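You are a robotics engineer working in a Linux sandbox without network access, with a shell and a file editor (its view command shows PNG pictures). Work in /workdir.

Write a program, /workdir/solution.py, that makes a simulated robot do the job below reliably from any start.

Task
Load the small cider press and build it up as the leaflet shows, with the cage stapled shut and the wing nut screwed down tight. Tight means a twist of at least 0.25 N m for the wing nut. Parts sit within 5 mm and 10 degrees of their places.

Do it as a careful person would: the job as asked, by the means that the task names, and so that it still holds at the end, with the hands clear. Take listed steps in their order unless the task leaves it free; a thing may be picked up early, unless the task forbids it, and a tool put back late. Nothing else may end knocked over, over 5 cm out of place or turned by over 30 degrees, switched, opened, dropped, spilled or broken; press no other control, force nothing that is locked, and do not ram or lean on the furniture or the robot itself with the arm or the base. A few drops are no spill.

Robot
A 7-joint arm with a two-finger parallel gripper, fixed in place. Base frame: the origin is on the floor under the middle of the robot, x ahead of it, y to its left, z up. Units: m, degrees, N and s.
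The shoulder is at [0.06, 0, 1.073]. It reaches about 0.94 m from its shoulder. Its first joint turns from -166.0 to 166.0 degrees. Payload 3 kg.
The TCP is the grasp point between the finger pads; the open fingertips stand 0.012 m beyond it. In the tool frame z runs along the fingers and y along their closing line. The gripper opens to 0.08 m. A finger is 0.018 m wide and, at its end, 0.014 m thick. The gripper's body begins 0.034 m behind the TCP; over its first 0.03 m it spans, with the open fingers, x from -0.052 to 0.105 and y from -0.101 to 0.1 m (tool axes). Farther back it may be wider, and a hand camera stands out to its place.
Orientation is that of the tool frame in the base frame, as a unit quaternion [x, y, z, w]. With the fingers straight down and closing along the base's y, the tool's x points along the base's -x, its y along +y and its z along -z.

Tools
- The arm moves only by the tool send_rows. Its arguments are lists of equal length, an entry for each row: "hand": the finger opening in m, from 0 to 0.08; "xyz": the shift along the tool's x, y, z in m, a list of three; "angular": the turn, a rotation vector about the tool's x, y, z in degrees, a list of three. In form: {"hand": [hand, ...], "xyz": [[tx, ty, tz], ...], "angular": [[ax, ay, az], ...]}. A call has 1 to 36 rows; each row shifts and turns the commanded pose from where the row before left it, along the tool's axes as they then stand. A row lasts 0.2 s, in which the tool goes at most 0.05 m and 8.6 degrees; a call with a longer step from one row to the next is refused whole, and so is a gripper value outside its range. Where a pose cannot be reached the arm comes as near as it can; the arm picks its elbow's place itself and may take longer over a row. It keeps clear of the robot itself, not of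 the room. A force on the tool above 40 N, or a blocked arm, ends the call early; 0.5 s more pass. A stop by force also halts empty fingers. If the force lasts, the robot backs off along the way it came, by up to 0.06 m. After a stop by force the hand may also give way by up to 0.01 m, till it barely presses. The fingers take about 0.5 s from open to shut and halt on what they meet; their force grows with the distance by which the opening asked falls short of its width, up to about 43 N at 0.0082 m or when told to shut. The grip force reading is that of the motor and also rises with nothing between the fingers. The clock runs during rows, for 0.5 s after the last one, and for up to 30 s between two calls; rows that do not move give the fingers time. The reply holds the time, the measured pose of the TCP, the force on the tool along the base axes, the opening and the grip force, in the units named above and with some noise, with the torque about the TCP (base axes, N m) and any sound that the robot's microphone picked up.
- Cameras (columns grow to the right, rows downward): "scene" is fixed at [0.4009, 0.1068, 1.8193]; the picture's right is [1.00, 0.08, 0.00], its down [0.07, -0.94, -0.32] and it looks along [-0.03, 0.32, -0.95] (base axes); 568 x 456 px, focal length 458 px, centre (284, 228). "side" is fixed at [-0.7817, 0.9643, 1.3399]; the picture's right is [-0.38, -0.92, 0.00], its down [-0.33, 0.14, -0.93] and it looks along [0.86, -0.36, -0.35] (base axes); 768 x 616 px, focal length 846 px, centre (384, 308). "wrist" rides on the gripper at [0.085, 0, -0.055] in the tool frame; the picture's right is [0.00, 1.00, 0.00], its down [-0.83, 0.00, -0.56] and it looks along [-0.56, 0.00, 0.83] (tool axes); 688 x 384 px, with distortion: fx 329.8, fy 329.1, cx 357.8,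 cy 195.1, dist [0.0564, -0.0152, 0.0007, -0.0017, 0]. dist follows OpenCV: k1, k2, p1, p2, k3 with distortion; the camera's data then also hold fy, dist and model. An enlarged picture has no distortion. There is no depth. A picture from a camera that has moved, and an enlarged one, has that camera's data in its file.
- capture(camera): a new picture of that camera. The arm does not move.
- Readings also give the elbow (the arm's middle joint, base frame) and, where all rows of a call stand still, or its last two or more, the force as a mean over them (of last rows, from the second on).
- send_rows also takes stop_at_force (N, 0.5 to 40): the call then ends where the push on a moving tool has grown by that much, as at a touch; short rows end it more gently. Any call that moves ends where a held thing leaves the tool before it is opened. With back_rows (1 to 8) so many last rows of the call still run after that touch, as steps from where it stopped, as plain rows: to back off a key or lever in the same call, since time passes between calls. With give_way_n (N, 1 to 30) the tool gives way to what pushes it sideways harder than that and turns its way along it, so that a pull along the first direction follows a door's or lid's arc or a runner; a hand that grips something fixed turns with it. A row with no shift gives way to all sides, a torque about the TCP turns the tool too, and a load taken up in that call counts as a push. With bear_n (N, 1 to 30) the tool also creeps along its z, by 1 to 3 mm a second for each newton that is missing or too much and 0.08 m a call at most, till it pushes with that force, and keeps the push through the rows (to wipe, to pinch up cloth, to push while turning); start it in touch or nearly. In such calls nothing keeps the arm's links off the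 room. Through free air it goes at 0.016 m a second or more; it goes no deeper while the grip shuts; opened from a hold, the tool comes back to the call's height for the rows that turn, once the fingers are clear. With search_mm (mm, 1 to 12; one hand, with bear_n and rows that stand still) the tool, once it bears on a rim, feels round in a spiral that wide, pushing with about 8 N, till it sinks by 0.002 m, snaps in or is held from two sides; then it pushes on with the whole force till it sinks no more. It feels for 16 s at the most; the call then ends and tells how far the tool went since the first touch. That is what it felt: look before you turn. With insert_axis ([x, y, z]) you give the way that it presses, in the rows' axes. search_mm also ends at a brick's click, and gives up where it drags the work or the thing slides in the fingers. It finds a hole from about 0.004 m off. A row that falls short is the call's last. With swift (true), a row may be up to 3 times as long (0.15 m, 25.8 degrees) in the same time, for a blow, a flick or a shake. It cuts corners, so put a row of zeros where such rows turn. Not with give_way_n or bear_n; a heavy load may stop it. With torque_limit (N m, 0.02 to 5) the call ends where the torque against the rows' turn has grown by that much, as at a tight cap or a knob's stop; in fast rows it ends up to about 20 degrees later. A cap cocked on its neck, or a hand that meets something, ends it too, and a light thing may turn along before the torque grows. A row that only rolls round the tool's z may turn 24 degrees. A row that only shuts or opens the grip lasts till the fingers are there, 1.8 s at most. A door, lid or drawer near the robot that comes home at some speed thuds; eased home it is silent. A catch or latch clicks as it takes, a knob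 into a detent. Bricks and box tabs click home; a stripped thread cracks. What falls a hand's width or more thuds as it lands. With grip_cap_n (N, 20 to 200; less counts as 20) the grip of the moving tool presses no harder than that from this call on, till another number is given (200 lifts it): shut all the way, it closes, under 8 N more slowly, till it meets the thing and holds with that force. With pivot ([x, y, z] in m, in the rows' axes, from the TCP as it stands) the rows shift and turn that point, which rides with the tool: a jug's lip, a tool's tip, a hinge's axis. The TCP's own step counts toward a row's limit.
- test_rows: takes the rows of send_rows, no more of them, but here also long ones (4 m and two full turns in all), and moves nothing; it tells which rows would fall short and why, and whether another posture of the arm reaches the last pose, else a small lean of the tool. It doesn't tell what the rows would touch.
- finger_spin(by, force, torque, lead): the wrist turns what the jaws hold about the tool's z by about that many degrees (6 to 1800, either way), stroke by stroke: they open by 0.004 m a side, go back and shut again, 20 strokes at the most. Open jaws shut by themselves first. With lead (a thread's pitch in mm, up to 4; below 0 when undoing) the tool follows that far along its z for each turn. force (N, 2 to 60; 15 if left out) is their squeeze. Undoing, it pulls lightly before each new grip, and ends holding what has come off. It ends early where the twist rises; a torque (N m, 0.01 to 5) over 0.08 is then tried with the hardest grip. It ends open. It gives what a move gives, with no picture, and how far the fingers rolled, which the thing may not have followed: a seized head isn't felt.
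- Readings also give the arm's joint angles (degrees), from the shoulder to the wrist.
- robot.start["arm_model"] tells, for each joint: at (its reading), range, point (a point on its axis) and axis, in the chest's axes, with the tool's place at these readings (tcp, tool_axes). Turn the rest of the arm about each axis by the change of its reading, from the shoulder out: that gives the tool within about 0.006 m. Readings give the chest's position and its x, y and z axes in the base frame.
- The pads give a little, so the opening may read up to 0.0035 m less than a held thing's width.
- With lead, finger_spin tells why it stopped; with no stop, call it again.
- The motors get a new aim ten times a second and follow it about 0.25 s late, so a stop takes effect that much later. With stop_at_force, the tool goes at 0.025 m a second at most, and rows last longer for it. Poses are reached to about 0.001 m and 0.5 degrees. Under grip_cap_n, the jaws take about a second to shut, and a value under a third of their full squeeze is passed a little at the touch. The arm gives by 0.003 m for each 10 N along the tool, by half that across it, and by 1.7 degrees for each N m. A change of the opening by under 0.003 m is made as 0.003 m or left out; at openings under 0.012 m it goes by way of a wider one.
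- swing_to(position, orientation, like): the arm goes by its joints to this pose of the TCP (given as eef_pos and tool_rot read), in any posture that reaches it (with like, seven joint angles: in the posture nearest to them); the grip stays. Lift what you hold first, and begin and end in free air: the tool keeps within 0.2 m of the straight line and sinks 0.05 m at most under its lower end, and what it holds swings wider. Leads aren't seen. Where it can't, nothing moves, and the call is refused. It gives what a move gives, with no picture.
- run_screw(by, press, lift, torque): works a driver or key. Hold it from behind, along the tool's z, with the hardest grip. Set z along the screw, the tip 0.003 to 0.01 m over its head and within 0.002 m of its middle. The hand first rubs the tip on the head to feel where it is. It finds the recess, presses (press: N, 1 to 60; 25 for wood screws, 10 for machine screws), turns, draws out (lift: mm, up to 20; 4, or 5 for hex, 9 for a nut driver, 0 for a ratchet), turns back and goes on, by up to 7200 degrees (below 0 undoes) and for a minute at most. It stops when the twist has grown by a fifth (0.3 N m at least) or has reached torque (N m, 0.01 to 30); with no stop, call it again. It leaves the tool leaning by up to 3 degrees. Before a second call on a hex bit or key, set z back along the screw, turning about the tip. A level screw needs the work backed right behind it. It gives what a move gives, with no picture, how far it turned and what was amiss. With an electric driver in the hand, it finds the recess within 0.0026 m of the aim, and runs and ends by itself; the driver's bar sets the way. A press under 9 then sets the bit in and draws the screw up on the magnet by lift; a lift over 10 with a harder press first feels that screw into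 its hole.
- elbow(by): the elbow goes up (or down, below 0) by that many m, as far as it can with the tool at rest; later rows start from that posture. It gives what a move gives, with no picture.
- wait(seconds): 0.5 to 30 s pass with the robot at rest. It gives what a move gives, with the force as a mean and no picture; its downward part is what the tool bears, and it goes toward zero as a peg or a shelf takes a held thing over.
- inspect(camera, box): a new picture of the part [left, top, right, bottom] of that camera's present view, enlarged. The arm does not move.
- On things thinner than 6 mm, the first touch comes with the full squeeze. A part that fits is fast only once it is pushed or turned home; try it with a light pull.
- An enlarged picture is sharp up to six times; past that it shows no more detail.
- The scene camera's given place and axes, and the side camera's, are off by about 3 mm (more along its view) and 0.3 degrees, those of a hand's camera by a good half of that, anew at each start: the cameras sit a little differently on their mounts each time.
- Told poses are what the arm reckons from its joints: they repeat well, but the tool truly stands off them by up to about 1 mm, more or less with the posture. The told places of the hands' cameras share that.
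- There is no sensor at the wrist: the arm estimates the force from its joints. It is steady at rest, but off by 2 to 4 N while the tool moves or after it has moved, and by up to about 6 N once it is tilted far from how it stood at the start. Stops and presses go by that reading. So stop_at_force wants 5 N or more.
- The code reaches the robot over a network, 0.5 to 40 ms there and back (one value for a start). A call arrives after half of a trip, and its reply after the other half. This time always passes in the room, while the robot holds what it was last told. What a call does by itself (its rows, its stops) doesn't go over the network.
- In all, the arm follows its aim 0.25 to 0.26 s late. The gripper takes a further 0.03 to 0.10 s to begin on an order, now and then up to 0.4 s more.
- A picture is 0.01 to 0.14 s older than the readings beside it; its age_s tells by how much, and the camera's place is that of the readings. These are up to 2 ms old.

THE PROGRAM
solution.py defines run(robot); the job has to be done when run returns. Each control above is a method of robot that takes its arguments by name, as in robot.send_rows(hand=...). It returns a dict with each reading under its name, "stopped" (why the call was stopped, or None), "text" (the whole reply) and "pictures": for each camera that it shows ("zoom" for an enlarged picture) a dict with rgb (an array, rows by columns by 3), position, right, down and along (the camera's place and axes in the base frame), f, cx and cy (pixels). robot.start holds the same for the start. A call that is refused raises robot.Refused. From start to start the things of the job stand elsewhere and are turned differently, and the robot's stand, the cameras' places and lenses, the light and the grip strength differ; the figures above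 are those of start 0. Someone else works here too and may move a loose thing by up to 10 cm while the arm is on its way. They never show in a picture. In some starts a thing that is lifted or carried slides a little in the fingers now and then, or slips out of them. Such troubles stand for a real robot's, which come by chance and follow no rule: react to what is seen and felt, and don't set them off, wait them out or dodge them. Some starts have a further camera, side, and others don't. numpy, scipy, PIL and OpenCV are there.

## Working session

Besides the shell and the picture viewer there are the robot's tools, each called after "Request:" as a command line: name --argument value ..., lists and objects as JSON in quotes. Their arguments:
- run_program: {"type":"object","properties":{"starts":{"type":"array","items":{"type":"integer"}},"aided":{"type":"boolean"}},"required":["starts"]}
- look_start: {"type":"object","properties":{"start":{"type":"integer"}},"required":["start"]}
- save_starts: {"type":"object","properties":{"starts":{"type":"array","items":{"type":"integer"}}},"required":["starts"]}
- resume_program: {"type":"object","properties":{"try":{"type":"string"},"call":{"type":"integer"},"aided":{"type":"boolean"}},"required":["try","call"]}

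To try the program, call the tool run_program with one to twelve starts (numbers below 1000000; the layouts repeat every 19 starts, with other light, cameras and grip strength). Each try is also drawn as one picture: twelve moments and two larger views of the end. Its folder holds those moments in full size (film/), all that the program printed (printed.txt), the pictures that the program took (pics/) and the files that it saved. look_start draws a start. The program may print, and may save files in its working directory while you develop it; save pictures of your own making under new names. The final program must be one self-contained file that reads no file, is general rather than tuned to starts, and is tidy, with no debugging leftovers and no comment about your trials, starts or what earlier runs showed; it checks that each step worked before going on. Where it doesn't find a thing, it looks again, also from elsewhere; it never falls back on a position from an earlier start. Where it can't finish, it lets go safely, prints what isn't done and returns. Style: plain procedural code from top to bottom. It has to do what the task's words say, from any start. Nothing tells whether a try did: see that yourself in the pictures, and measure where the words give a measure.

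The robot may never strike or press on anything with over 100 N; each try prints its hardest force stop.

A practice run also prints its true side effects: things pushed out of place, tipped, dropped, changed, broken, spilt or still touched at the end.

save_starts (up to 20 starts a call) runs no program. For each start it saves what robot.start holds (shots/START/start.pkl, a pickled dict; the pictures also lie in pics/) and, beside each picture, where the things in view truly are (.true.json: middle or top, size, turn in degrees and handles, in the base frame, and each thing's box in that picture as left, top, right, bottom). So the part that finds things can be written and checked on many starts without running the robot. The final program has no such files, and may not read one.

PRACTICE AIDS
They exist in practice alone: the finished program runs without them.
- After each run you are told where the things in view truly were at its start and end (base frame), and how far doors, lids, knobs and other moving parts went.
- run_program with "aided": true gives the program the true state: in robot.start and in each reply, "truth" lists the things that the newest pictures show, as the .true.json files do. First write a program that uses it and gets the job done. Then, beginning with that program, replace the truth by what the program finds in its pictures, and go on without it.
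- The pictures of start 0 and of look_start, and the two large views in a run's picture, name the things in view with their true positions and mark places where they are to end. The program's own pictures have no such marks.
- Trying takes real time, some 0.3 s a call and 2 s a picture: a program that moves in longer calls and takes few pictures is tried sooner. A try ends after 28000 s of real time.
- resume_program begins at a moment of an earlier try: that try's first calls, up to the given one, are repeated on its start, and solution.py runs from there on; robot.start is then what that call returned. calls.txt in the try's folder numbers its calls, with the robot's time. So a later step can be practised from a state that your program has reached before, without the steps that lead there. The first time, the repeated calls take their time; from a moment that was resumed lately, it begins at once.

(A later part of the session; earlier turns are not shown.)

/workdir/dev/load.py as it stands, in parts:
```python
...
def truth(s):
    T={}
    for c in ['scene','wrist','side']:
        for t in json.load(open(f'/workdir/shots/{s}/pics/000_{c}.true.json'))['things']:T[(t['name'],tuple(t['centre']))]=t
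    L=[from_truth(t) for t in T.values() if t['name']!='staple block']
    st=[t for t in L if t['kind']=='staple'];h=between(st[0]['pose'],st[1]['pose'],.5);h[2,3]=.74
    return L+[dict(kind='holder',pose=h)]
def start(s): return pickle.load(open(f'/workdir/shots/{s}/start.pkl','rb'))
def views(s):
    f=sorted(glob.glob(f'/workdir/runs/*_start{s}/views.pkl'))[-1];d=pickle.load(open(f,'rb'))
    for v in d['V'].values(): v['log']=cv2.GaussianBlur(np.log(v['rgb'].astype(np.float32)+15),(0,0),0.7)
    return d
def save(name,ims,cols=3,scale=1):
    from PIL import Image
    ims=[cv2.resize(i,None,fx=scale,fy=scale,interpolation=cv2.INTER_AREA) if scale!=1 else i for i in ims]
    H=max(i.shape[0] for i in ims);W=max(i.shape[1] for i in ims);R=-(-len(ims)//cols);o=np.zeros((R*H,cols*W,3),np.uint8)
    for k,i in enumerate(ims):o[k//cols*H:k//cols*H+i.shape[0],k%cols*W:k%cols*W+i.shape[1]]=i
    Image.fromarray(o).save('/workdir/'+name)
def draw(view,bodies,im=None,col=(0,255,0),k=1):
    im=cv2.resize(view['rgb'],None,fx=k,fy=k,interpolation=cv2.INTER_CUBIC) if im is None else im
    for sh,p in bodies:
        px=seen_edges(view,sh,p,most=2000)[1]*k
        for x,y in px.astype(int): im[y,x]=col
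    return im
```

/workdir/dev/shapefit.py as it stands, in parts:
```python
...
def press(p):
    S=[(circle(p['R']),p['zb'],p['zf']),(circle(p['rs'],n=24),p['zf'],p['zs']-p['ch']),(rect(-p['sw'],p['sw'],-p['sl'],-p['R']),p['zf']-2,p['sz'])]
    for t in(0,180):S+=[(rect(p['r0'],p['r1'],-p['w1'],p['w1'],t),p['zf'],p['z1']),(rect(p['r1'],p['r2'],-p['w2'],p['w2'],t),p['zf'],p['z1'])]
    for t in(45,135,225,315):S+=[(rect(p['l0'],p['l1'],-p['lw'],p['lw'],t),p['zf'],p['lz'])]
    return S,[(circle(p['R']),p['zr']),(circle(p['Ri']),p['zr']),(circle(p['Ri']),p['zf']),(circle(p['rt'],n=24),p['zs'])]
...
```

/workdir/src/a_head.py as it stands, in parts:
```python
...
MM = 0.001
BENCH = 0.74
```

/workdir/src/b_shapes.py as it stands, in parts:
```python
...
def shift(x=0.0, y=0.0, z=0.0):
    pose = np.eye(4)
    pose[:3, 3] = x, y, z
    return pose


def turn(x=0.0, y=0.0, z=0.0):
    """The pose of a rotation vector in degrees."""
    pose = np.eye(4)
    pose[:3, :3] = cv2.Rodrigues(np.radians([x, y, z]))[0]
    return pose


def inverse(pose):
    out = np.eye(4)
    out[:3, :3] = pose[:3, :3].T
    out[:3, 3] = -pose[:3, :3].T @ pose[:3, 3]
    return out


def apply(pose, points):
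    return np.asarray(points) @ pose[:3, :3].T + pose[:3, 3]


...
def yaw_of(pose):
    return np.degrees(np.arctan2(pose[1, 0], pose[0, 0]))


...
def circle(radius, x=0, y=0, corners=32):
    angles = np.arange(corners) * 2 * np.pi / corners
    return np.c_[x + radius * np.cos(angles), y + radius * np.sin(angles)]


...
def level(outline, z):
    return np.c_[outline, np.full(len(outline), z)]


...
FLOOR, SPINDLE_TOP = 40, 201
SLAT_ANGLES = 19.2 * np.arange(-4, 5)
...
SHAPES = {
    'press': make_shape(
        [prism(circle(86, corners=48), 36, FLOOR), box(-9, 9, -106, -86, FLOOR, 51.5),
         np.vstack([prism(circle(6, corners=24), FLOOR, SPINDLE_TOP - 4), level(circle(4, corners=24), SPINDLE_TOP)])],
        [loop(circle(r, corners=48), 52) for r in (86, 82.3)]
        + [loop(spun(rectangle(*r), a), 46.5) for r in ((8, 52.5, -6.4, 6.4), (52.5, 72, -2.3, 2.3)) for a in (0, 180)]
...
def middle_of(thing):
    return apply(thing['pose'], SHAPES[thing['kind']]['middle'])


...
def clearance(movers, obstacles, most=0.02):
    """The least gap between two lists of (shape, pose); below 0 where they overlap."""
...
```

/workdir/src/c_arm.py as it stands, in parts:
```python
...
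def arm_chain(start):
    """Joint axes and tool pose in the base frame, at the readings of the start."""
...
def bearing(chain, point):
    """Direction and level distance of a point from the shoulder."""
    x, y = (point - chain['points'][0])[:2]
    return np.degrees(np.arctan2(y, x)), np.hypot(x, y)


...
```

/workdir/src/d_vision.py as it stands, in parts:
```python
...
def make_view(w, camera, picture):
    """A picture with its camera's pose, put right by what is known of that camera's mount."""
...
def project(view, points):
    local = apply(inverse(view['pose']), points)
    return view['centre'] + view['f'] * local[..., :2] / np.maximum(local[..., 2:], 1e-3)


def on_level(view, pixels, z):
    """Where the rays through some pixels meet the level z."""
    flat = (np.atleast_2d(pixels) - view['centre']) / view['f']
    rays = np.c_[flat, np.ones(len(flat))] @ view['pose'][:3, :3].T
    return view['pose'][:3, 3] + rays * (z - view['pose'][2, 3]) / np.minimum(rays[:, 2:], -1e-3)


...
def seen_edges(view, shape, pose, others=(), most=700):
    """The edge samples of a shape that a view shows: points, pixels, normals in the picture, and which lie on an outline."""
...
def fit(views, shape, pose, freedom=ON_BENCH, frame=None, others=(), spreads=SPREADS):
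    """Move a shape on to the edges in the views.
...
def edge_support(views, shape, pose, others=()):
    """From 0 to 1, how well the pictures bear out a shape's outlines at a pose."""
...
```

Request:
run_program --starts '[5,6,7,10,11,14,15,16,18]'

```text
start 5: the program ran to its end; ended at 27 s after 28 calls; force stops 0; side effects: none; picture: runs/009_start5/film.png
truly, at the start (base frame, m): pulp bundle middle [0.146, 0.365, 0.771], turned 172.0 degrees; cage half middle [0.075, 0.587, 0.786], turned 30.0 degrees; cage staple middle [-0.133, 0.478, 0.767], turned 2.0 degrees; half-moon board middle [0.252, 0.677, 0.758], turned 32.0 degrees; press block middle [0.021, 0.447, 0.75], turned -140.0 degrees; pulp bundle middle [0.61, 0.338, 0.771], turned 4.0 degrees; cage half middle [0.421, 0.592, 0.786], turned 17.0 degrees; cage staple middle [-0.135, 0.534, 0.767], turned 2.0 degrees; half-moon board middle [0.479, 0.479, 0.758], turned 164.0 degrees; press block middle [0.408, 0.359, 0.75], turned 18.0 degrees; pressure plate middle [0.676, 0.618, 0.75], turned 118.0 degrees; wing nut middle [0.608, 0.471, 0.755], turned -45.0 degrees
truly, at the end (base frame, m): pulp bundle middle [0.146, 0.365, 0.771], turned 172.0 degrees; cage half middle [0.075, 0.587, 0.786], turned 30.0 degrees; cage staple middle [-0.133, 0.478, 0.767], turned 2.0 degrees; half-moon board middle [0.252, 0.677, 0.758], turned 32.0 degrees; press block middle [0.021, 0.447, 0.75], turned -140.0 degrees; pulp bundle middle [0.61, 0.338, 0.771], turned 4.0 degrees; cage half middle [0.421, 0.592, 0.786], turned 17.0 degrees; cage staple middle [-0.135, 0.534, 0.767], turned 2.0 degrees; half-moon board middle [0.479, 0.479, 0.758], turned 164.0 degrees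; press block middle [0.408, 0.359, 0.75], turned 18.0 degrees; pressure plate middle [0.676, 0.618, 0.75], turned 118.0 degrees; wing nut middle [0.608, 0.471, 0.755], turned -45.0 degrees; staple block middle [-0.134, 0.506, 0.753], turned 2.0 degrees

start 6: the program ran to its end; ended at 32 s after 29 calls; force stops 0; side effects: none; picture: runs/009_start6/film.png
truly, at the start (base frame, m): pulp bundle middle [0.218, 0.456, 0.771], turned 129.0 degrees; cage half middle [0.345, 0.686, 0.786], turned 149.0 degrees; cage staple middle [-0.001, 0.723, 0.767], turned -49.0 degrees; half-moon board middle [0.217, 0.636, 0.758], turned 117.0 degrees; press block middle [0.358, 0.808, 0.75], turned 32.0 degrees; pulp bundle middle [0.43, 0.258, 0.771], turned -36.0 degrees; cage half middle [0.6, 0.467, 0.786], turned 132.0 degrees; cage staple middle [0.041, 0.76, 0.767], turned -49.0 degrees; half-moon board middle [0.481, 0.384, 0.758], turned 15.0 degrees; press block middle [0.675, 0.131, 0.75], turned -145.0 degrees; pressure plate middle [0.539, 0.193, 0.75], turned -136.0 degrees; wing nut middle [0.67, 0.37, 0.755], turned -142.0 degrees
truly, at the end (base frame, m): pulp bundle middle [0.218, 0.456, 0.771], turned 129.0 degrees; cage half middle [0.345, 0.686, 0.786], turned 149.0 degrees; cage staple middle [-0.001, 0.723, 0.767], turned -49.0 degrees; half-moon board middle [0.217, 0.636, 0.758], turned 117.0 degrees; press block middle [0.358, 0.808, 0.75], turned 32.0 degrees; pulp bundle middle [0.43, 0.258, 0.771], turned -36.0 degrees; cage half middle [0.6, 0.467, 0.786], turned 132.0 degrees; cage staple middle [0.041, 0.76, 0.767], turned -49.0 degrees; half-moon board middle [0.481, 0.384, 0.758], turned 15.0 degrees;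 press block middle [0.675, 0.131, 0.75], turned -145.0 degrees; pressure plate middle [0.539, 0.193, 0.75], turned -136.0 degrees; wing nut middle [0.67, 0.37, 0.755], turned -142.0 degrees; staple block middle [0.02, 0.741, 0.753], turned -49.0 degrees

start 7: the program ran to its end; ended at 33 s after 29 calls; force stops 0; side effects: none; picture: runs/009_start7/film.png
truly, at the start (base frame, m): pulp bundle middle [0.293, 0.429, 0.771], turned 150.0 degrees; cage half middle [0.554, 0.575, 0.786], turned -47.0 degrees; cage staple middle [0.284, 0.623, 0.767], turned -10.0 degrees; half-moon board middle [0.189, 0.746, 0.758], turned -117.0 degrees; press block middle [0.082, 0.637, 0.75], turned -128.0 degrees; pulp bundle middle [0.519, 0.189, 0.771], turned 124.0 degrees; cage half middle [0.662, 0.385, 0.786], turned -37.0 degrees; cage staple middle [0.294, 0.678, 0.767], turned -10.0 degrees; half-moon board middle [0.574, 0.307, 0.758], turned -77.0 degrees; press block middle [0.378, 0.309, 0.75], turned 46.0 degrees; pressure plate middle [0.764, 0.18, 0.75], turned 123.0 degrees; wing nut middle [0.689, 0.498, 0.755], turned -24.0 degrees; staple block middle [0.289, 0.651, 0.753], turned -10.0 degrees
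truly, at the end (base frame, m): pulp bundle middle [0.293, 0.429, 0.771], turned 150.0 degrees; cage half middle [0.554, 0.575, 0.786], turned -47.0 degrees; cage staple middle [0.284, 0.623, 0.767], turned -10.0 degrees; half-moon board middle [0.189, 0.746, 0.758], turned -117.0 degrees; press block middle [0.082, 0.637, 0.75], turned -128.0 degrees; pulp bundle middle [0.519, 0.189, 0.771], turned 124.0 degrees; cage half middle [0.662, 0.385, 0.786], turned -37.0 degrees; cage staple middle [0.294, 0.678, 0.767], turned -10.0 degrees; half-moon board middle [0.574, 0.307, 0.758], turned -77.0 degrees; press block middle [0.378, 0.309, 0.75], turned 46.0 degrees; pressure plate middle [0.764, 0.18, 0.75], turned 123.0 degrees; wing nut middle [0.689, 0.498, 0.755], turned -24.0 degrees; staple block middle [0.289, 0.651, 0.753], turned -10.0 degrees

start 10: the program ran to its end; ended at 27 s after 28 calls; force stops 0; side effects: none; picture: runs/009_start10/film.png
truly, at the start (base frame, m): pulp bundle middle [0.4, 0.383, 0.771], turned 67.0 degrees; cage half middle [0.359, 0.776, 0.786], turned -50.0 degrees; cage staple middle [0.174, 0.595, 0.767], turned -68.0 degrees; half-moon board middle [0.338, 0.477, 0.758], turned -155.0 degrees; press block middle [0.155, 0.711, 0.75], turned 104.0 degrees; pulp bundle middle [0.536, 0.246, 0.771], turned -125.0 degrees; cage half middle [0.793, 0.352, 0.786], turned 128.0 degrees; cage staple middle [0.226, 0.616, 0.767], turned -68.0 degrees; half-moon board middle [0.653, 0.326, 0.758], turned 145.0 degrees; press block middle [0.629, 0.154, 0.75], turned 118.0 degrees; pressure plate middle [0.708, 0.039, 0.75], turned -44.0 degrees; wing nut middle [0.789, 0.087, 0.755], turned -109.0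 degrees
truly, at the end (base frame, m): pulp bundle middle [0.4, 0.383, 0.771], turned 67.0 degrees; cage half middle [0.359, 0.776, 0.786], turned -50.0 degrees; cage staple middle [0.174, 0.595, 0.767], turned -68.0 degrees; half-moon board middle [0.338, 0.477, 0.758], turned -155.0 degrees; press block middle [0.155, 0.711, 0.75], turned 104.0 degrees; pulp bundle middle [0.536, 0.246, 0.771], turned -125.0 degrees; cage half middle [0.793, 0.352, 0.786], turned 128.0 degrees; cage staple middle [0.226, 0.616, 0.767], turned -68.0 degrees; half-moon board middle [0.653, 0.326, 0.758], turned 145.0 degrees; press block middle [0.629, 0.154, 0.75], turned 118.0 degrees; pressure plate middle [0.708, 0.039, 0.75], turned -44.0 degrees; wing nut middle [0.789, 0.087, 0.755], turned -109.0 degrees; staple block middle [0.2, 0.605, 0.753], turned -68.0 degrees

start 11: the program ran to its end; ended at 32 s after 24 calls; force stops 0; side effects: none; picture: runs/009_start11/film.png
truly, at the start (base frame, m): pulp bundle middle [0.228, 0.522, 0.771], turned 34.0 degrees; cage half middle [0.36, 0.704, 0.786], turned 137.0 degrees; cage staple middle [0.191, 0.753, 0.767], turned -23.0 degrees; half-moon board middle [0.314, 0.385, 0.758], turned 1.0 degrees; press block middle [0.155, 0.607, 0.75], turned -121.0 degrees; pulp bundle middle [0.626, 0.075, 0.771], turned 147.0 degrees; cage half middle [0.66, 0.435, 0.786], turned 47.0 degrees; cage staple middle [0.213, 0.804, 0.767], turned -23.0 degrees; half-moon board middle [0.536, 0.579, 0.758], turned -77.0 degrees; press block middle [0.511, 0.371, 0.75], turned -172.0 degrees; pressure plate middle [0.772, 0.13, 0.75], turned -50.0 degrees; wing nut middle [0.484, 0.246, 0.755], turned -39.0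 degrees
truly, at the end (base frame, m): pulp bundle middle [0.228, 0.522, 0.771], turned 34.0 degrees; cage half middle [0.36, 0.704, 0.786], turned 137.0 degrees; cage staple middle [0.191, 0.753, 0.767], turned -23.0 degrees; half-moon board middle [0.314, 0.385, 0.758], turned 1.0 degrees; press block middle [0.155, 0.607, 0.75], turned -121.0 degrees; pulp bundle middle [0.626, 0.075, 0.771], turned 147.0 degrees; cage half middle [0.66, 0.435, 0.786], turned 47.0 degrees; cage staple middle [0.213, 0.804, 0.767], turned -23.0 degrees; half-moon board middle [0.536, 0.579, 0.758], turned -77.0 degrees; press block middle [0.511, 0.371, 0.75], turned -172.0 degrees; pressure plate middle [0.772, 0.13, 0.75], turned -50.0 degrees; wing nut middle [0.484, 0.246, 0.755], turned -39.0 degrees; staple block middle [0.202, 0.778, 0.753], turned -23.0 degrees

start 14: the program ran to its end; ended at 31 s after 29 calls; force stops 0; side effects: none; picture: runs/009_start14/film.png
truly, at the start (base frame, m): pulp bundle middle [0.225, 0.594, 0.771], turned 52.0 degrees; cage half middle [0.226, 0.738, 0.786], turned -151.0 degrees; cage staple middle [0.091, 0.584, 0.767], turned -36.0 degrees; half-moon board middle [0.0, 0.734, 0.758], turned -7.0 degrees; press block middle [0.212, 0.48, 0.75], turned 114.0 degrees; pulp bundle middle [0.372, 0.34, 0.771], turned -3.0 degrees; cage half middle [0.532, 0.478, 0.786], turned -137.0 degrees; cage staple middle [0.124, 0.63, 0.767], turned -36.0 degrees; half-moon board middle [0.591, 0.309, 0.758], turned -91.0 degrees; press block middle [0.704, 0.363, 0.75], turned -117.0 degrees; pressure plate middle [0.576, 0.1, 0.75], turned -116.0 degrees; wing nut middle [0.651, 0.477, 0.755], turned -159.0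 degrees
truly, at the end (base frame, m): pulp bundle middle [0.225, 0.594, 0.771], turned 52.0 degrees; cage half middle [0.226, 0.738, 0.786], turned -151.0 degrees; cage staple middle [0.091, 0.584, 0.767], turned -36.0 degrees; half-moon board middle [0.0, 0.734, 0.758], turned -7.0 degrees; press block middle [0.212, 0.48, 0.75], turned 114.0 degrees; pulp bundle middle [0.372, 0.34, 0.771], turned -3.0 degrees; cage half middle [0.532, 0.478, 0.786], turned -137.0 degrees; cage staple middle [0.124, 0.63, 0.767], turned -36.0 degrees; half-moon board middle [0.591, 0.309, 0.758], turned -91.0 degrees; press block middle [0.704, 0.363, 0.75], turned -117.0 degrees; pressure plate middle [0.576, 0.1, 0.75], turned -116.0 degrees; wing nut middle [0.651, 0.477, 0.755], turned -159.0 degrees; staple block middle [0.108, 0.607, 0.753], turned -36.0 degrees

start 15: the program ran to its end; ended at 31 s after 29 calls; force stops 0; side effects: none; picture: runs/009_start15/film.png
truly, at the start (base frame, m): pulp bundle middle [0.165, 0.557, 0.771], turned 38.0 degrees; cage half middle [0.336, 0.6, 0.786], turned -140.0 degrees; cage staple middle [0.14, 0.67, 0.767], turned -15.0 degrees; half-moon board middle [0.401, 0.528, 0.758], turned -139.0 degrees; press block middle [0.012, 0.635, 0.75], turned -66.0 degrees; pulp bundle middle [0.43, 0.219, 0.771], turned 100.0 degrees; cage half middle [0.547, 0.362, 0.786], turned 61.0 degrees; cage staple middle [0.154, 0.724, 0.767], turned -15.0 degrees; half-moon board middle [0.568, 0.17, 0.758], turned 52.0 degrees; press block middle [0.63, 0.05, 0.75], turned 25.0 degrees; pressure plate middle [0.808, 0.202, 0.75], turned 64.0 degrees; wing nut middle [0.682, 0.21, 0.755], turned 163.0 degrees
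truly, at the end (base frame, m): pulp bundle middle [0.165, 0.557, 0.771], turned 38.0 degrees; cage half middle [0.336, 0.6, 0.786], turned -140.0 degrees; cage staple middle [0.14, 0.67, 0.767], turned -15.0 degrees; half-moon board middle [0.401, 0.528, 0.758], turned -139.0 degrees; press block middle [0.012, 0.635, 0.75], turned -66.0 degrees; pulp bundle middle [0.43, 0.219, 0.771], turned 100.0 degrees; cage half middle [0.547, 0.362, 0.786], turned 61.0 degrees; cage staple middle [0.154, 0.724, 0.767], turned -15.0 degrees; half-moon board middle [0.568, 0.17, 0.758], turned 52.0 degrees; press block middle [0.63, 0.05, 0.75], turned 25.0 degrees; pressure plate middle [0.808, 0.202, 0.75], turned 64.0 degrees; wing nut middle [0.682, 0.21, 0.755], turned 163.0 degrees; staple block middle [0.147, 0.697, 0.753], turned -15.0 degrees

start 16: the program ran to its end; ended at 30 s after 29 calls; force stops 0; side effects: none; picture: runs/009_start16/film.png
truly, at the start (base frame, m): pulp bundle middle [0.198, 0.59, 0.771], turned 139.0 degrees; cage half middle [0.524, 0.667, 0.786], turned 146.0 degrees; cage staple middle [0.161, 0.693, 0.767], turned -42.0 degrees; half-moon board middle [0.343, 0.77, 0.758], turned -78.0 degrees; press block middle [0.152, 0.832, 0.75], turned -77.0 degrees; pulp bundle middle [0.39, 0.389, 0.771], turned -30.0 degrees; cage half middle [0.738, 0.444, 0.786], turned 95.0 degrees; cage staple middle [0.199, 0.734, 0.767], turned -42.0 degrees; half-moon board middle [0.634, 0.35, 0.758], turned -37.0 degrees; press block middle [0.79, 0.24, 0.75], turned -20.0 degrees; pressure plate middle [0.547, 0.214, 0.75], turned -73.0 degrees; wing nut middle [0.701, 0.219, 0.755], turned -45.0 degrees
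truly, at the end (base frame, m): pulp bundle middle [0.198, 0.59, 0.771], turned 139.0 degrees; cage half middle [0.524, 0.667, 0.786], turned 146.0 degrees; cage staple middle [0.161, 0.693, 0.767], turned -42.0 degrees; half-moon board middle [0.343, 0.77, 0.758], turned -78.0 degrees; press block middle [0.152, 0.832, 0.75], turned -77.0 degrees; pulp bundle middle [0.39, 0.389, 0.771], turned -30.0 degrees; cage half middle [0.738, 0.444, 0.786], turned 95.0 degrees; cage staple middle [0.199, 0.734, 0.767], turned -42.0 degrees; half-moon board middle [0.634, 0.35, 0.758], turned -37.0 degrees; press block middle [0.79, 0.24, 0.75], turned -20.0 degrees; pressure plate middle [0.547, 0.214, 0.75], turned -73.0 degrees; wing nut middle [0.701, 0.219, 0.755], turned -45.0 degrees; staple block middle [0.18, 0.713, 0.753], turned -42.0 degrees

start 18: the program ran to its end; ended at 32 s after 29 calls; force stops 0; side effects: none; picture: runs/009_start18/film.png
truly, at the start (base frame, m): pulp bundle middle [0.266, 0.686, 0.771], turned 64.0 degrees; cage half middle [0.483, 0.685, 0.786], turned -100.0 degrees; cage staple middle [0.116, 0.696, 0.767], turned -45.0 degrees; half-moon board middle [0.27, 0.526, 0.758], turned -7.0 degrees; press block middle [0.263, 0.796, 0.75], turned 128.0 degrees; pulp bundle middle [0.449, 0.364, 0.771], turned 98.0 degrees; cage half middle [0.762, 0.349, 0.786], turned -176.0 degrees; cage staple middle [0.155, 0.736, 0.767], turned -45.0 degrees; half-moon board middle [0.564, 0.295, 0.758], turned 50.0 degrees; press block middle [0.37, 0.321, 0.75], turned -150.0 degrees; pressure plate middle [0.704, 0.135, 0.75], turned -47.0 degrees; wing nut middle [0.507, 0.205, 0.755], turned 139.0 degrees
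truly, at the end (base frame, m): pulp bundle middle [0.266, 0.686, 0.771], turned 64.0 degrees; cage half middle [0.483, 0.685, 0.786], turned -100.0 degrees; cage staple middle [0.116, 0.696, 0.767], turned -45.0 degrees; half-moon board middle [0.27, 0.526, 0.758], turned -7.0 degrees; press block middle [0.263, 0.796, 0.75], turned 128.0 degrees; pulp bundle middle [0.449, 0.364, 0.771], turned 98.0 degrees; cage half middle [0.762, 0.349, 0.786], turned -176.0 degrees; cage staple middle [0.155, 0.736, 0.767], turned -45.0 degrees; half-moon board middle [0.564, 0.295, 0.758], turned 50.0 degrees; press block middle [0.37, 0.321, 0.75], turned -150.0 degrees; pressure plate middle [0.704, 0.135, 0.75], turned -47.0 degrees; wing nut middle [0.507, 0.205, 0.755], turned 139.0 degrees; staple block middle [0.135, 0.716, 0.753], turned -45.0 degrees
```

```bash
cd /workdir && cat > src/e_find.py <<'E'


# ---------------------------------------------------------------- finding things

# Log red/green, log green/blue and log green of each thing against the bench's wood: the mean and the spread.
COLOURS = {
    'press': ((0.75, -0.1, -0.8), (0.25, 0.12, 0.5)), 'plate': ((0.73, -0.12, -0.75), (0.22, 0.1, 0.4)),
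    'leaflet': ((-0.19, -0.22, 0.5), (0.07, 0.08, 0.5)), 'nut': ((-0.19, -0.23, -0.95), (0.08, 0.09, 0.3)),
    'bundle': ((-0.02, 0.25, 0.42), (0.06, 0.07, 0.35)), 'cage': ((0.12, 0.13, -0.27), (0.06, 0.1, 0.4)),
    'block': ((0.21, 0.09, -0.3), (0.07, 0.09, 0.35)), 'board': ((0.065, 0.14, 0.1), (0.06, 0.06, 0.45)),
    'holder': ((0, 0.125, 0.47), (0.05, 0.06, 0.3)), 'staple': ((0, 0.55, 0.5), (0.1, 0.15, 0.5)),
}
SYMMETRY = dict(plate=10, nut=180, block=180, holder=180, staple=180)


def likeness(view, kind):
    """From 0 to 1, how much each pixel has the colour of a kind of thing."""
    if 'tones' not in view:
        tones = view['log'] @ np.float32([[1, 0, 0], [-1, 1, 1], [0, -1, 0]])
        some = tones[::4, ::4].reshape(-1, 3)
        wood = some[(some[:, 0] > 0) & (some[:, 0] < 0.4) & (some[:, 1] > 0.12) & (some[:, 1] < 0.45)]
        view['tones'] = tones - np.median(wood if len(wood) > 50 else some, axis=0)
    mean, spread = np.float32(COLOURS[kind])
    return np.exp(-0.5 * (((view['tones'] - mean) / spread) ** 2).sum(2))


def silhouette(view, bodies):
    mask = np.zeros(view['rgb'].shape[:2], np.uint8)
    for shape, pose in bodies:
        for solid in shape['solids']:
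            cv2.fillConvexPoly(mask, cv2.convexHull(np.clip(project(view, apply(pose, solid)), -9999, 9999).astype(np.int32)), 1)
    return mask > 0


def sample(image, pixels):
    return cv2.remap(image, (pixels - 0.5).astype(np.float32), None, cv2.INTER_LINEAR)


def edge_field(view):
    """The direction of the edges as a doubled angle, near 1 in length where they are strong."""
    if 'field' not in view:
        slope = (cv2.Sobel(view['log'], -1, 1, 0) + 1j * cv2.Sobel(view['log'], -1, 0, 1)) / 8
        field = (slope ** 2).sum(2) / ((np.abs(slope) ** 2).sum(2) + 0.045 ** 2)
        view['field'] = cv2.GaussianBlur(np.dstack([field.real, field.imag]).astype(np.float32), (0, 0), 1.3)
    return view['field']


def grid(reach, step):
    line = np.arange(-reach, reach + step / 2, step)
    return np.stack([*np.meshgrid(line, line), np.zeros((len(line), len(line)))], axis=2)


def colour_spots(view, kind, centre, reach, others, count, height=None):
    """The places on the bench, about a centre, that have most of a thing's colour."""
    shape, step = SHAPES[kind], 4 * MM
    points = grid(reach, step) + [*centre[:2], BENCH + (0.7 * shape['high'][2] if height is None else height)]
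    free = likeness(view, kind) * ~silhouette(view, [*others, *view['hand']])
    amount = cv2.GaussianBlur(sample(free, project(view, points)), (0, 0), 0.25 * shape['radius'] / step)
    spots = []
    while len(spots) < count and amount.max() > 0.05:
        spots.append(points.reshape(-1, 3)[amount.argmax()])
        amount[np.linalg.norm(points - spots[-1], axis=2) < 0.7 * shape['radius']] = 0
    return spots


def match_edges(view, shape, poses, shifts, others, count=1):
    """Of all the poses with all the shifts, the few that lay most of a shape's edges on the picture's."""
    found = []
    for pose in poses:
        points, _, normals, outline = seen_edges(view, shape, pose, most=220)
        if len(points) > 10:
            pixels = project(view, shifts[:, None] + points)
            doubled = np.c_[normals[:, 0] ** 2 - normals[:, 1] ** 2, 2 * normals.prod(1)] * (0.5 + outline[:, None])
            field = sample(edge_field(view), pixels) * (1 - sample(others, pixels))[..., None]
            marks = np.einsum('spk,pk->s', field, doubled) / (0.5 + outline).sum()
            found.append((marks.max(), shift(*shifts[marks.argmax()]) @ pose))
    return [pose for _, pose in sorted(found, key=lambda f: -f[0])[:count]]


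def evidence(view, kind, pose, others=()):
    """From 0 to 1, how well a picture bears out a thing at a pose, by its outlines and its colour."""
    shape = SHAPES[kind]
    whole = silhouette(view, [(shape, pose)])
    seen = whole & ~silhouette(view, [*others, *view['hand']])
    if seen.sum() < max(30, 0.3 * whole.sum()):
        return 0.0
    return edge_support([view], shape, pose, others) * min(1, likeness(view, kind)[seen].mean() / 0.4)


def search(view, kind, centre, reach, others, count=1, rests=(np.eye(4),)):
    """Where things of a kind lie on the bench about a centre: (evidence, pose) of the likeliest ones."""
    shape = SHAPES[kind]
    covered = silhouette(view, [*others, *view['hand']]).astype(np.float32)
    shifts = grid(0.4 * shape['radius'] + 0.006, 2.5 * MM).reshape(-1, 3)
    turns = np.arange(0, SYMMETRY.get(kind, 360), np.clip(0.4 / shape['radius'], 6, 10))
    found = []
    for spot in colour_spots(view, kind, centre, reach, others, count + 2):
        for rest in rests:
            middle = apply(rest, shape['middle'])
            poses = [shift(*spot[:2], BENCH) @ turn(z=angle) @ shift(*-middle[:2]) @ rest for angle in turns]
            for pose in match_edges(view, shape, poses, shifts, covered, 2):
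                pose = fit([view], shape, pose, others=others, spreads=(3, 2, 2, 1.5, 1.5))
                if clearance([(shape, pose)], others, 0) > -0.006:
                    found.append((evidence(view, kind, pose, others), pose))
    best = []
    for mark, pose in sorted(found, key=lambda f: -f[0]):
        if all(np.linalg.norm(apply(pose, shape['middle']) - apply(other, shape['middle'])) > 0.045 for _, other in best):
            best.append((mark, pose))
    return best[:count]


def find_press(view, chain, centre, reach):
    """The press by its red tray, with its spout on the robot's side; None if the picture doesn't show it."""
    shape = SHAPES['press']
    for spot in colour_spots(view, 'press', centre, reach, [], 1, FLOOR * MM):
        poses = [shift(*spot[:2], BENCH) @ turn(z=angle) for angle in range(0, 360, 4)]
        pose = match_edges(view, shape, poses, grid(0.02, 2.5 * MM).reshape(-1, 3), np.zeros((1, 1), np.float32))[0]
        pose = fit([view], shape, pose)
        if evidence(view, 'press', pose) > 0.2:
            return pose
    return None


def find_leaflet(view, press):
    """The leaflet that stands behind the press: (evidence, pose)."""
    shape, paper = SHAPES['leaflet'], cv2.GaussianBlur(likeness(view, 'leaflet'), (0, 0), 2)
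    along, up = np.linspace(-0.2, 0.2, 30), np.linspace(0.05, 0.6, 8)
    inside = np.vstack([level(np.c_[along, 0 * along + 0.006], 0.012), *[np.outer(up, [0, 0.135, 0.27]) + [x, 0, 0] for x in (-0.203, 0.203)]])
    outside = np.vstack([level(np.c_[along, 0 * along - 0.008], 0), *[np.outer(up, [0, 0.135, 0.27]) + [x, 0, 0] for x in (-0.219, 0.219)]])
    shifts = grid(0.3, 5 * MM)[40:100].reshape(-1, 3) @ press[:3, :3].T
    found = []
    for angle in range(-30, 31, 2):
        pose = press @ shift(y=0.2) @ turn(z=angle)
        marks = sum(sign * sample(paper, project(view, shifts[:, None] + apply(pose, points))).mean(1)
                    for sign, points in ((1, inside), (-1, outside)))
        found.append((marks.max(), shift(*shifts[marks.argmax()]) @ pose))
    mark, pose = max(found, key=lambda f: f[0])
    return mark, fit([view], shape, pose, spreads=(4, 3, 2))
E
cat > dev/t3.py <<'E'
exec(open('/workdir/dev/load.py').read())
import time
S=[int(a) for a in sys.argv[1:]] or range(19)
ims=[];out={}
for s in S:
    t0=time.time();d=views(s);T=truth(s);v=d['V']['scene'];ch=arm_chain(start(s))
    aim=on_level(v,v['centre'],BENCH)[0]
    P=find_press(v,ch,aim,0.5);m,Lf=find_leaflet(v,P)
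    others=[(SHAPES['press'],P),(SHAPES['leaflet'],Lf)]
    rel=inverse(P)@Lf
    line=f"{s} P {P[:2,3].round(3)} {yaw_of(P):.0f} az {bearing(ch,P[:3,3])[0]-90:.0f} ev {evidence(v,'press',P):.2f} L {m:.2f} {rel[:2,3].round(3)} {yaw_of(rel):.0f} |"
    for kind,n in [('plate',1),('nut',1),('bundle',2),('holder',1),('cage',2),('block',2),('board',2)]:
        r=search(v,kind,P[:3,3],0.62,others,n+1)
        for i,(m,p) in enumerate(r):
            e=min((np.linalg.norm(middle_of(t)-apply(p,SHAPES[kind]['middle'])),abs((yaw_of(inverse(t['pose'])@p)+SYMMETRY.get(kind,360)/2)%SYMMETRY.get(kind,360)-SYMMETRY.get(kind,360)/2)) for t in T if t['kind']==kind)
            ok=e[0]<.014 and e[1]<6
            line+=(f" {kind[:2]}{m:.2f}" if i==0 else f" {m:.2f}" if i<n else f" ({m:.2f})")+('' if ok==(i<n) else f"!!{e[0]:.3f},{e[1]:.0f}")
        others+=[(SHAPES[kind],p) for m,p in r[:n]]
    print(line,f'{time.time()-t0:.0f}s');ims.append(draw(v,others));out[s]=dict(press=P,leaflet=Lf)
save('a.png',ims[:4],2,0.8)
if len(S)==19:pickle.dump(out,open('/workdir/dev/fixed.pkl','wb'))
E
python3 dev/t3.py 0 1 4 12
```

```text
0 P [0.352 0.576] -45 az -27 ev 0.59 L 0.68 [0.006 0.233] -8 | pl0.69 nu0.48!!0.453,17 (0.48) bu0.85 0.80 ho0.46 (0.16) ca0.49 0.31!!0.110,160 (0.21) bl0.80 0.73 bo0.81 0.56 (0.11) 15s
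1 P [0.419 0.425] -45 az -40 ev 0.55 L 0.62 [0.044 0.251] -2 | pl0.69 nu0.19!!0.493,84 (0.17) bu0.83 0.44 (0.18) ho0.72 (0.11) ca0.74 0.58!!0.009,20 (0.31) bl0.81 0.64 (0.21) bo0.76 0.73 15s
4 P [0.427 0.424] -45 az -41 ev 0.47 L 0.64 [-0.053  0.239] 1 | pl0.60 nu0.29!!0.903,86 (0.27) bu0.89 0.80 ho0.65 (0.08) ca0.53 0.32!!0.316,29 (0.32) bl0.91 0.78 bo0.71 0.27 (0.19) 16s
12 P [0.421 0.493] -45 az -36 ev 0.38 L 0.55 [-0.04   0.252] 4 | pl0.71 nu0.35!!0.545,43 (0.28) bu0.90 0.89 (0.01) ho0.61 (0.07) ca0.49 0.39 (0.29) bl0.90 0.77 bo0.87 0.80 16s
```

View /workdir/a.png

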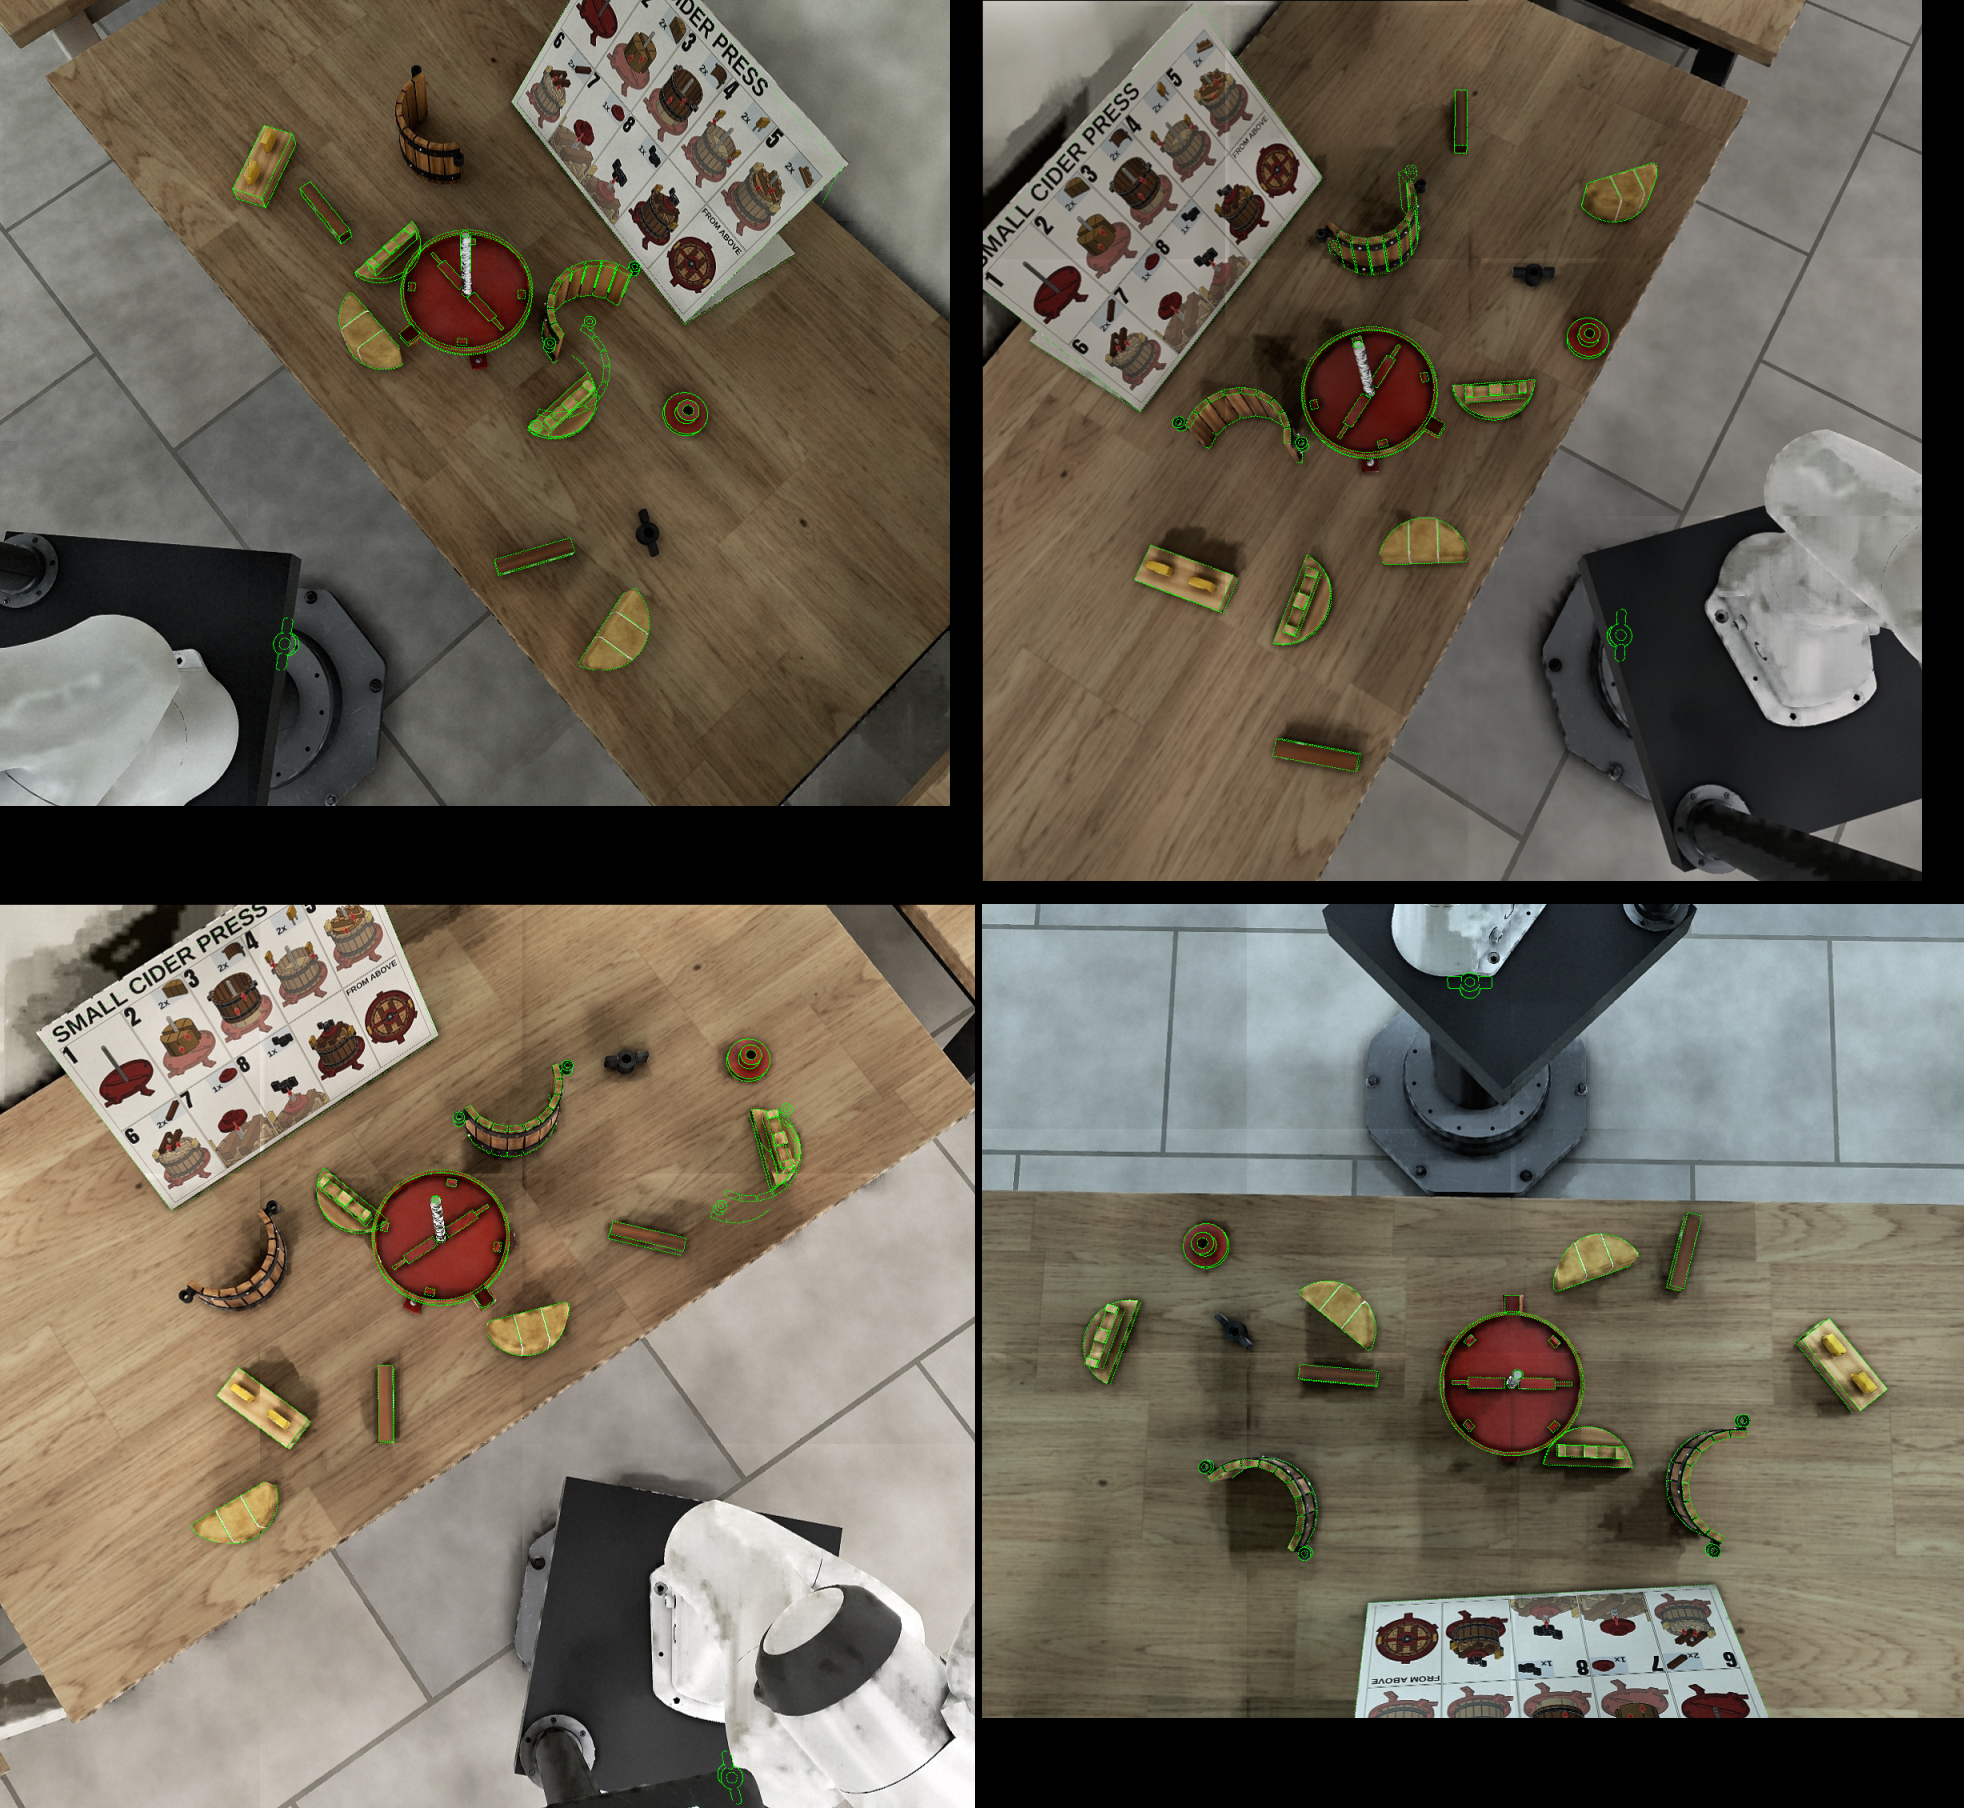

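```bash
cd /workdir && cat > dev/t4.py <<'E'
exec(open('/workdir/dev/load.py').read())
ims=[];T=[t for t in truth(0) if t['kind']=='cage']
for i in range(3):
    c=pickle.load(open(f'runs/004_start0/cage{i}.pkl','rb'))
    w=dict(mount_error=dict(scene=np.eye(4)));v=make_view(w,'scene',c)
    t=min(T,key=lambda t:np.linalg.norm(project(v,middle_of(t))-[344,192]))
    p=fit([v],SHAPES['cage'],t['pose'],spreads=(12,8,6,4,3,2,2))
    im=draw(v,[(SHAPES['cage'],p)],k=2)
    for a in SLAT_ANGLES[1::3]:
        for z in range(0,93,5):
            q=project(v,apply(p@turn(z=a),[0,.0655,z*MM]))*2
            cv2.circle(im,tuple(q.astype(int)),3 if z%10==0 else 1,(255,255,0) if z%50 else (255,0,0),-1)
    ims.append(im)
save('a.png',ims,2,0.75)
E
python3 dev/t4.py
```

```text
(no output)
```

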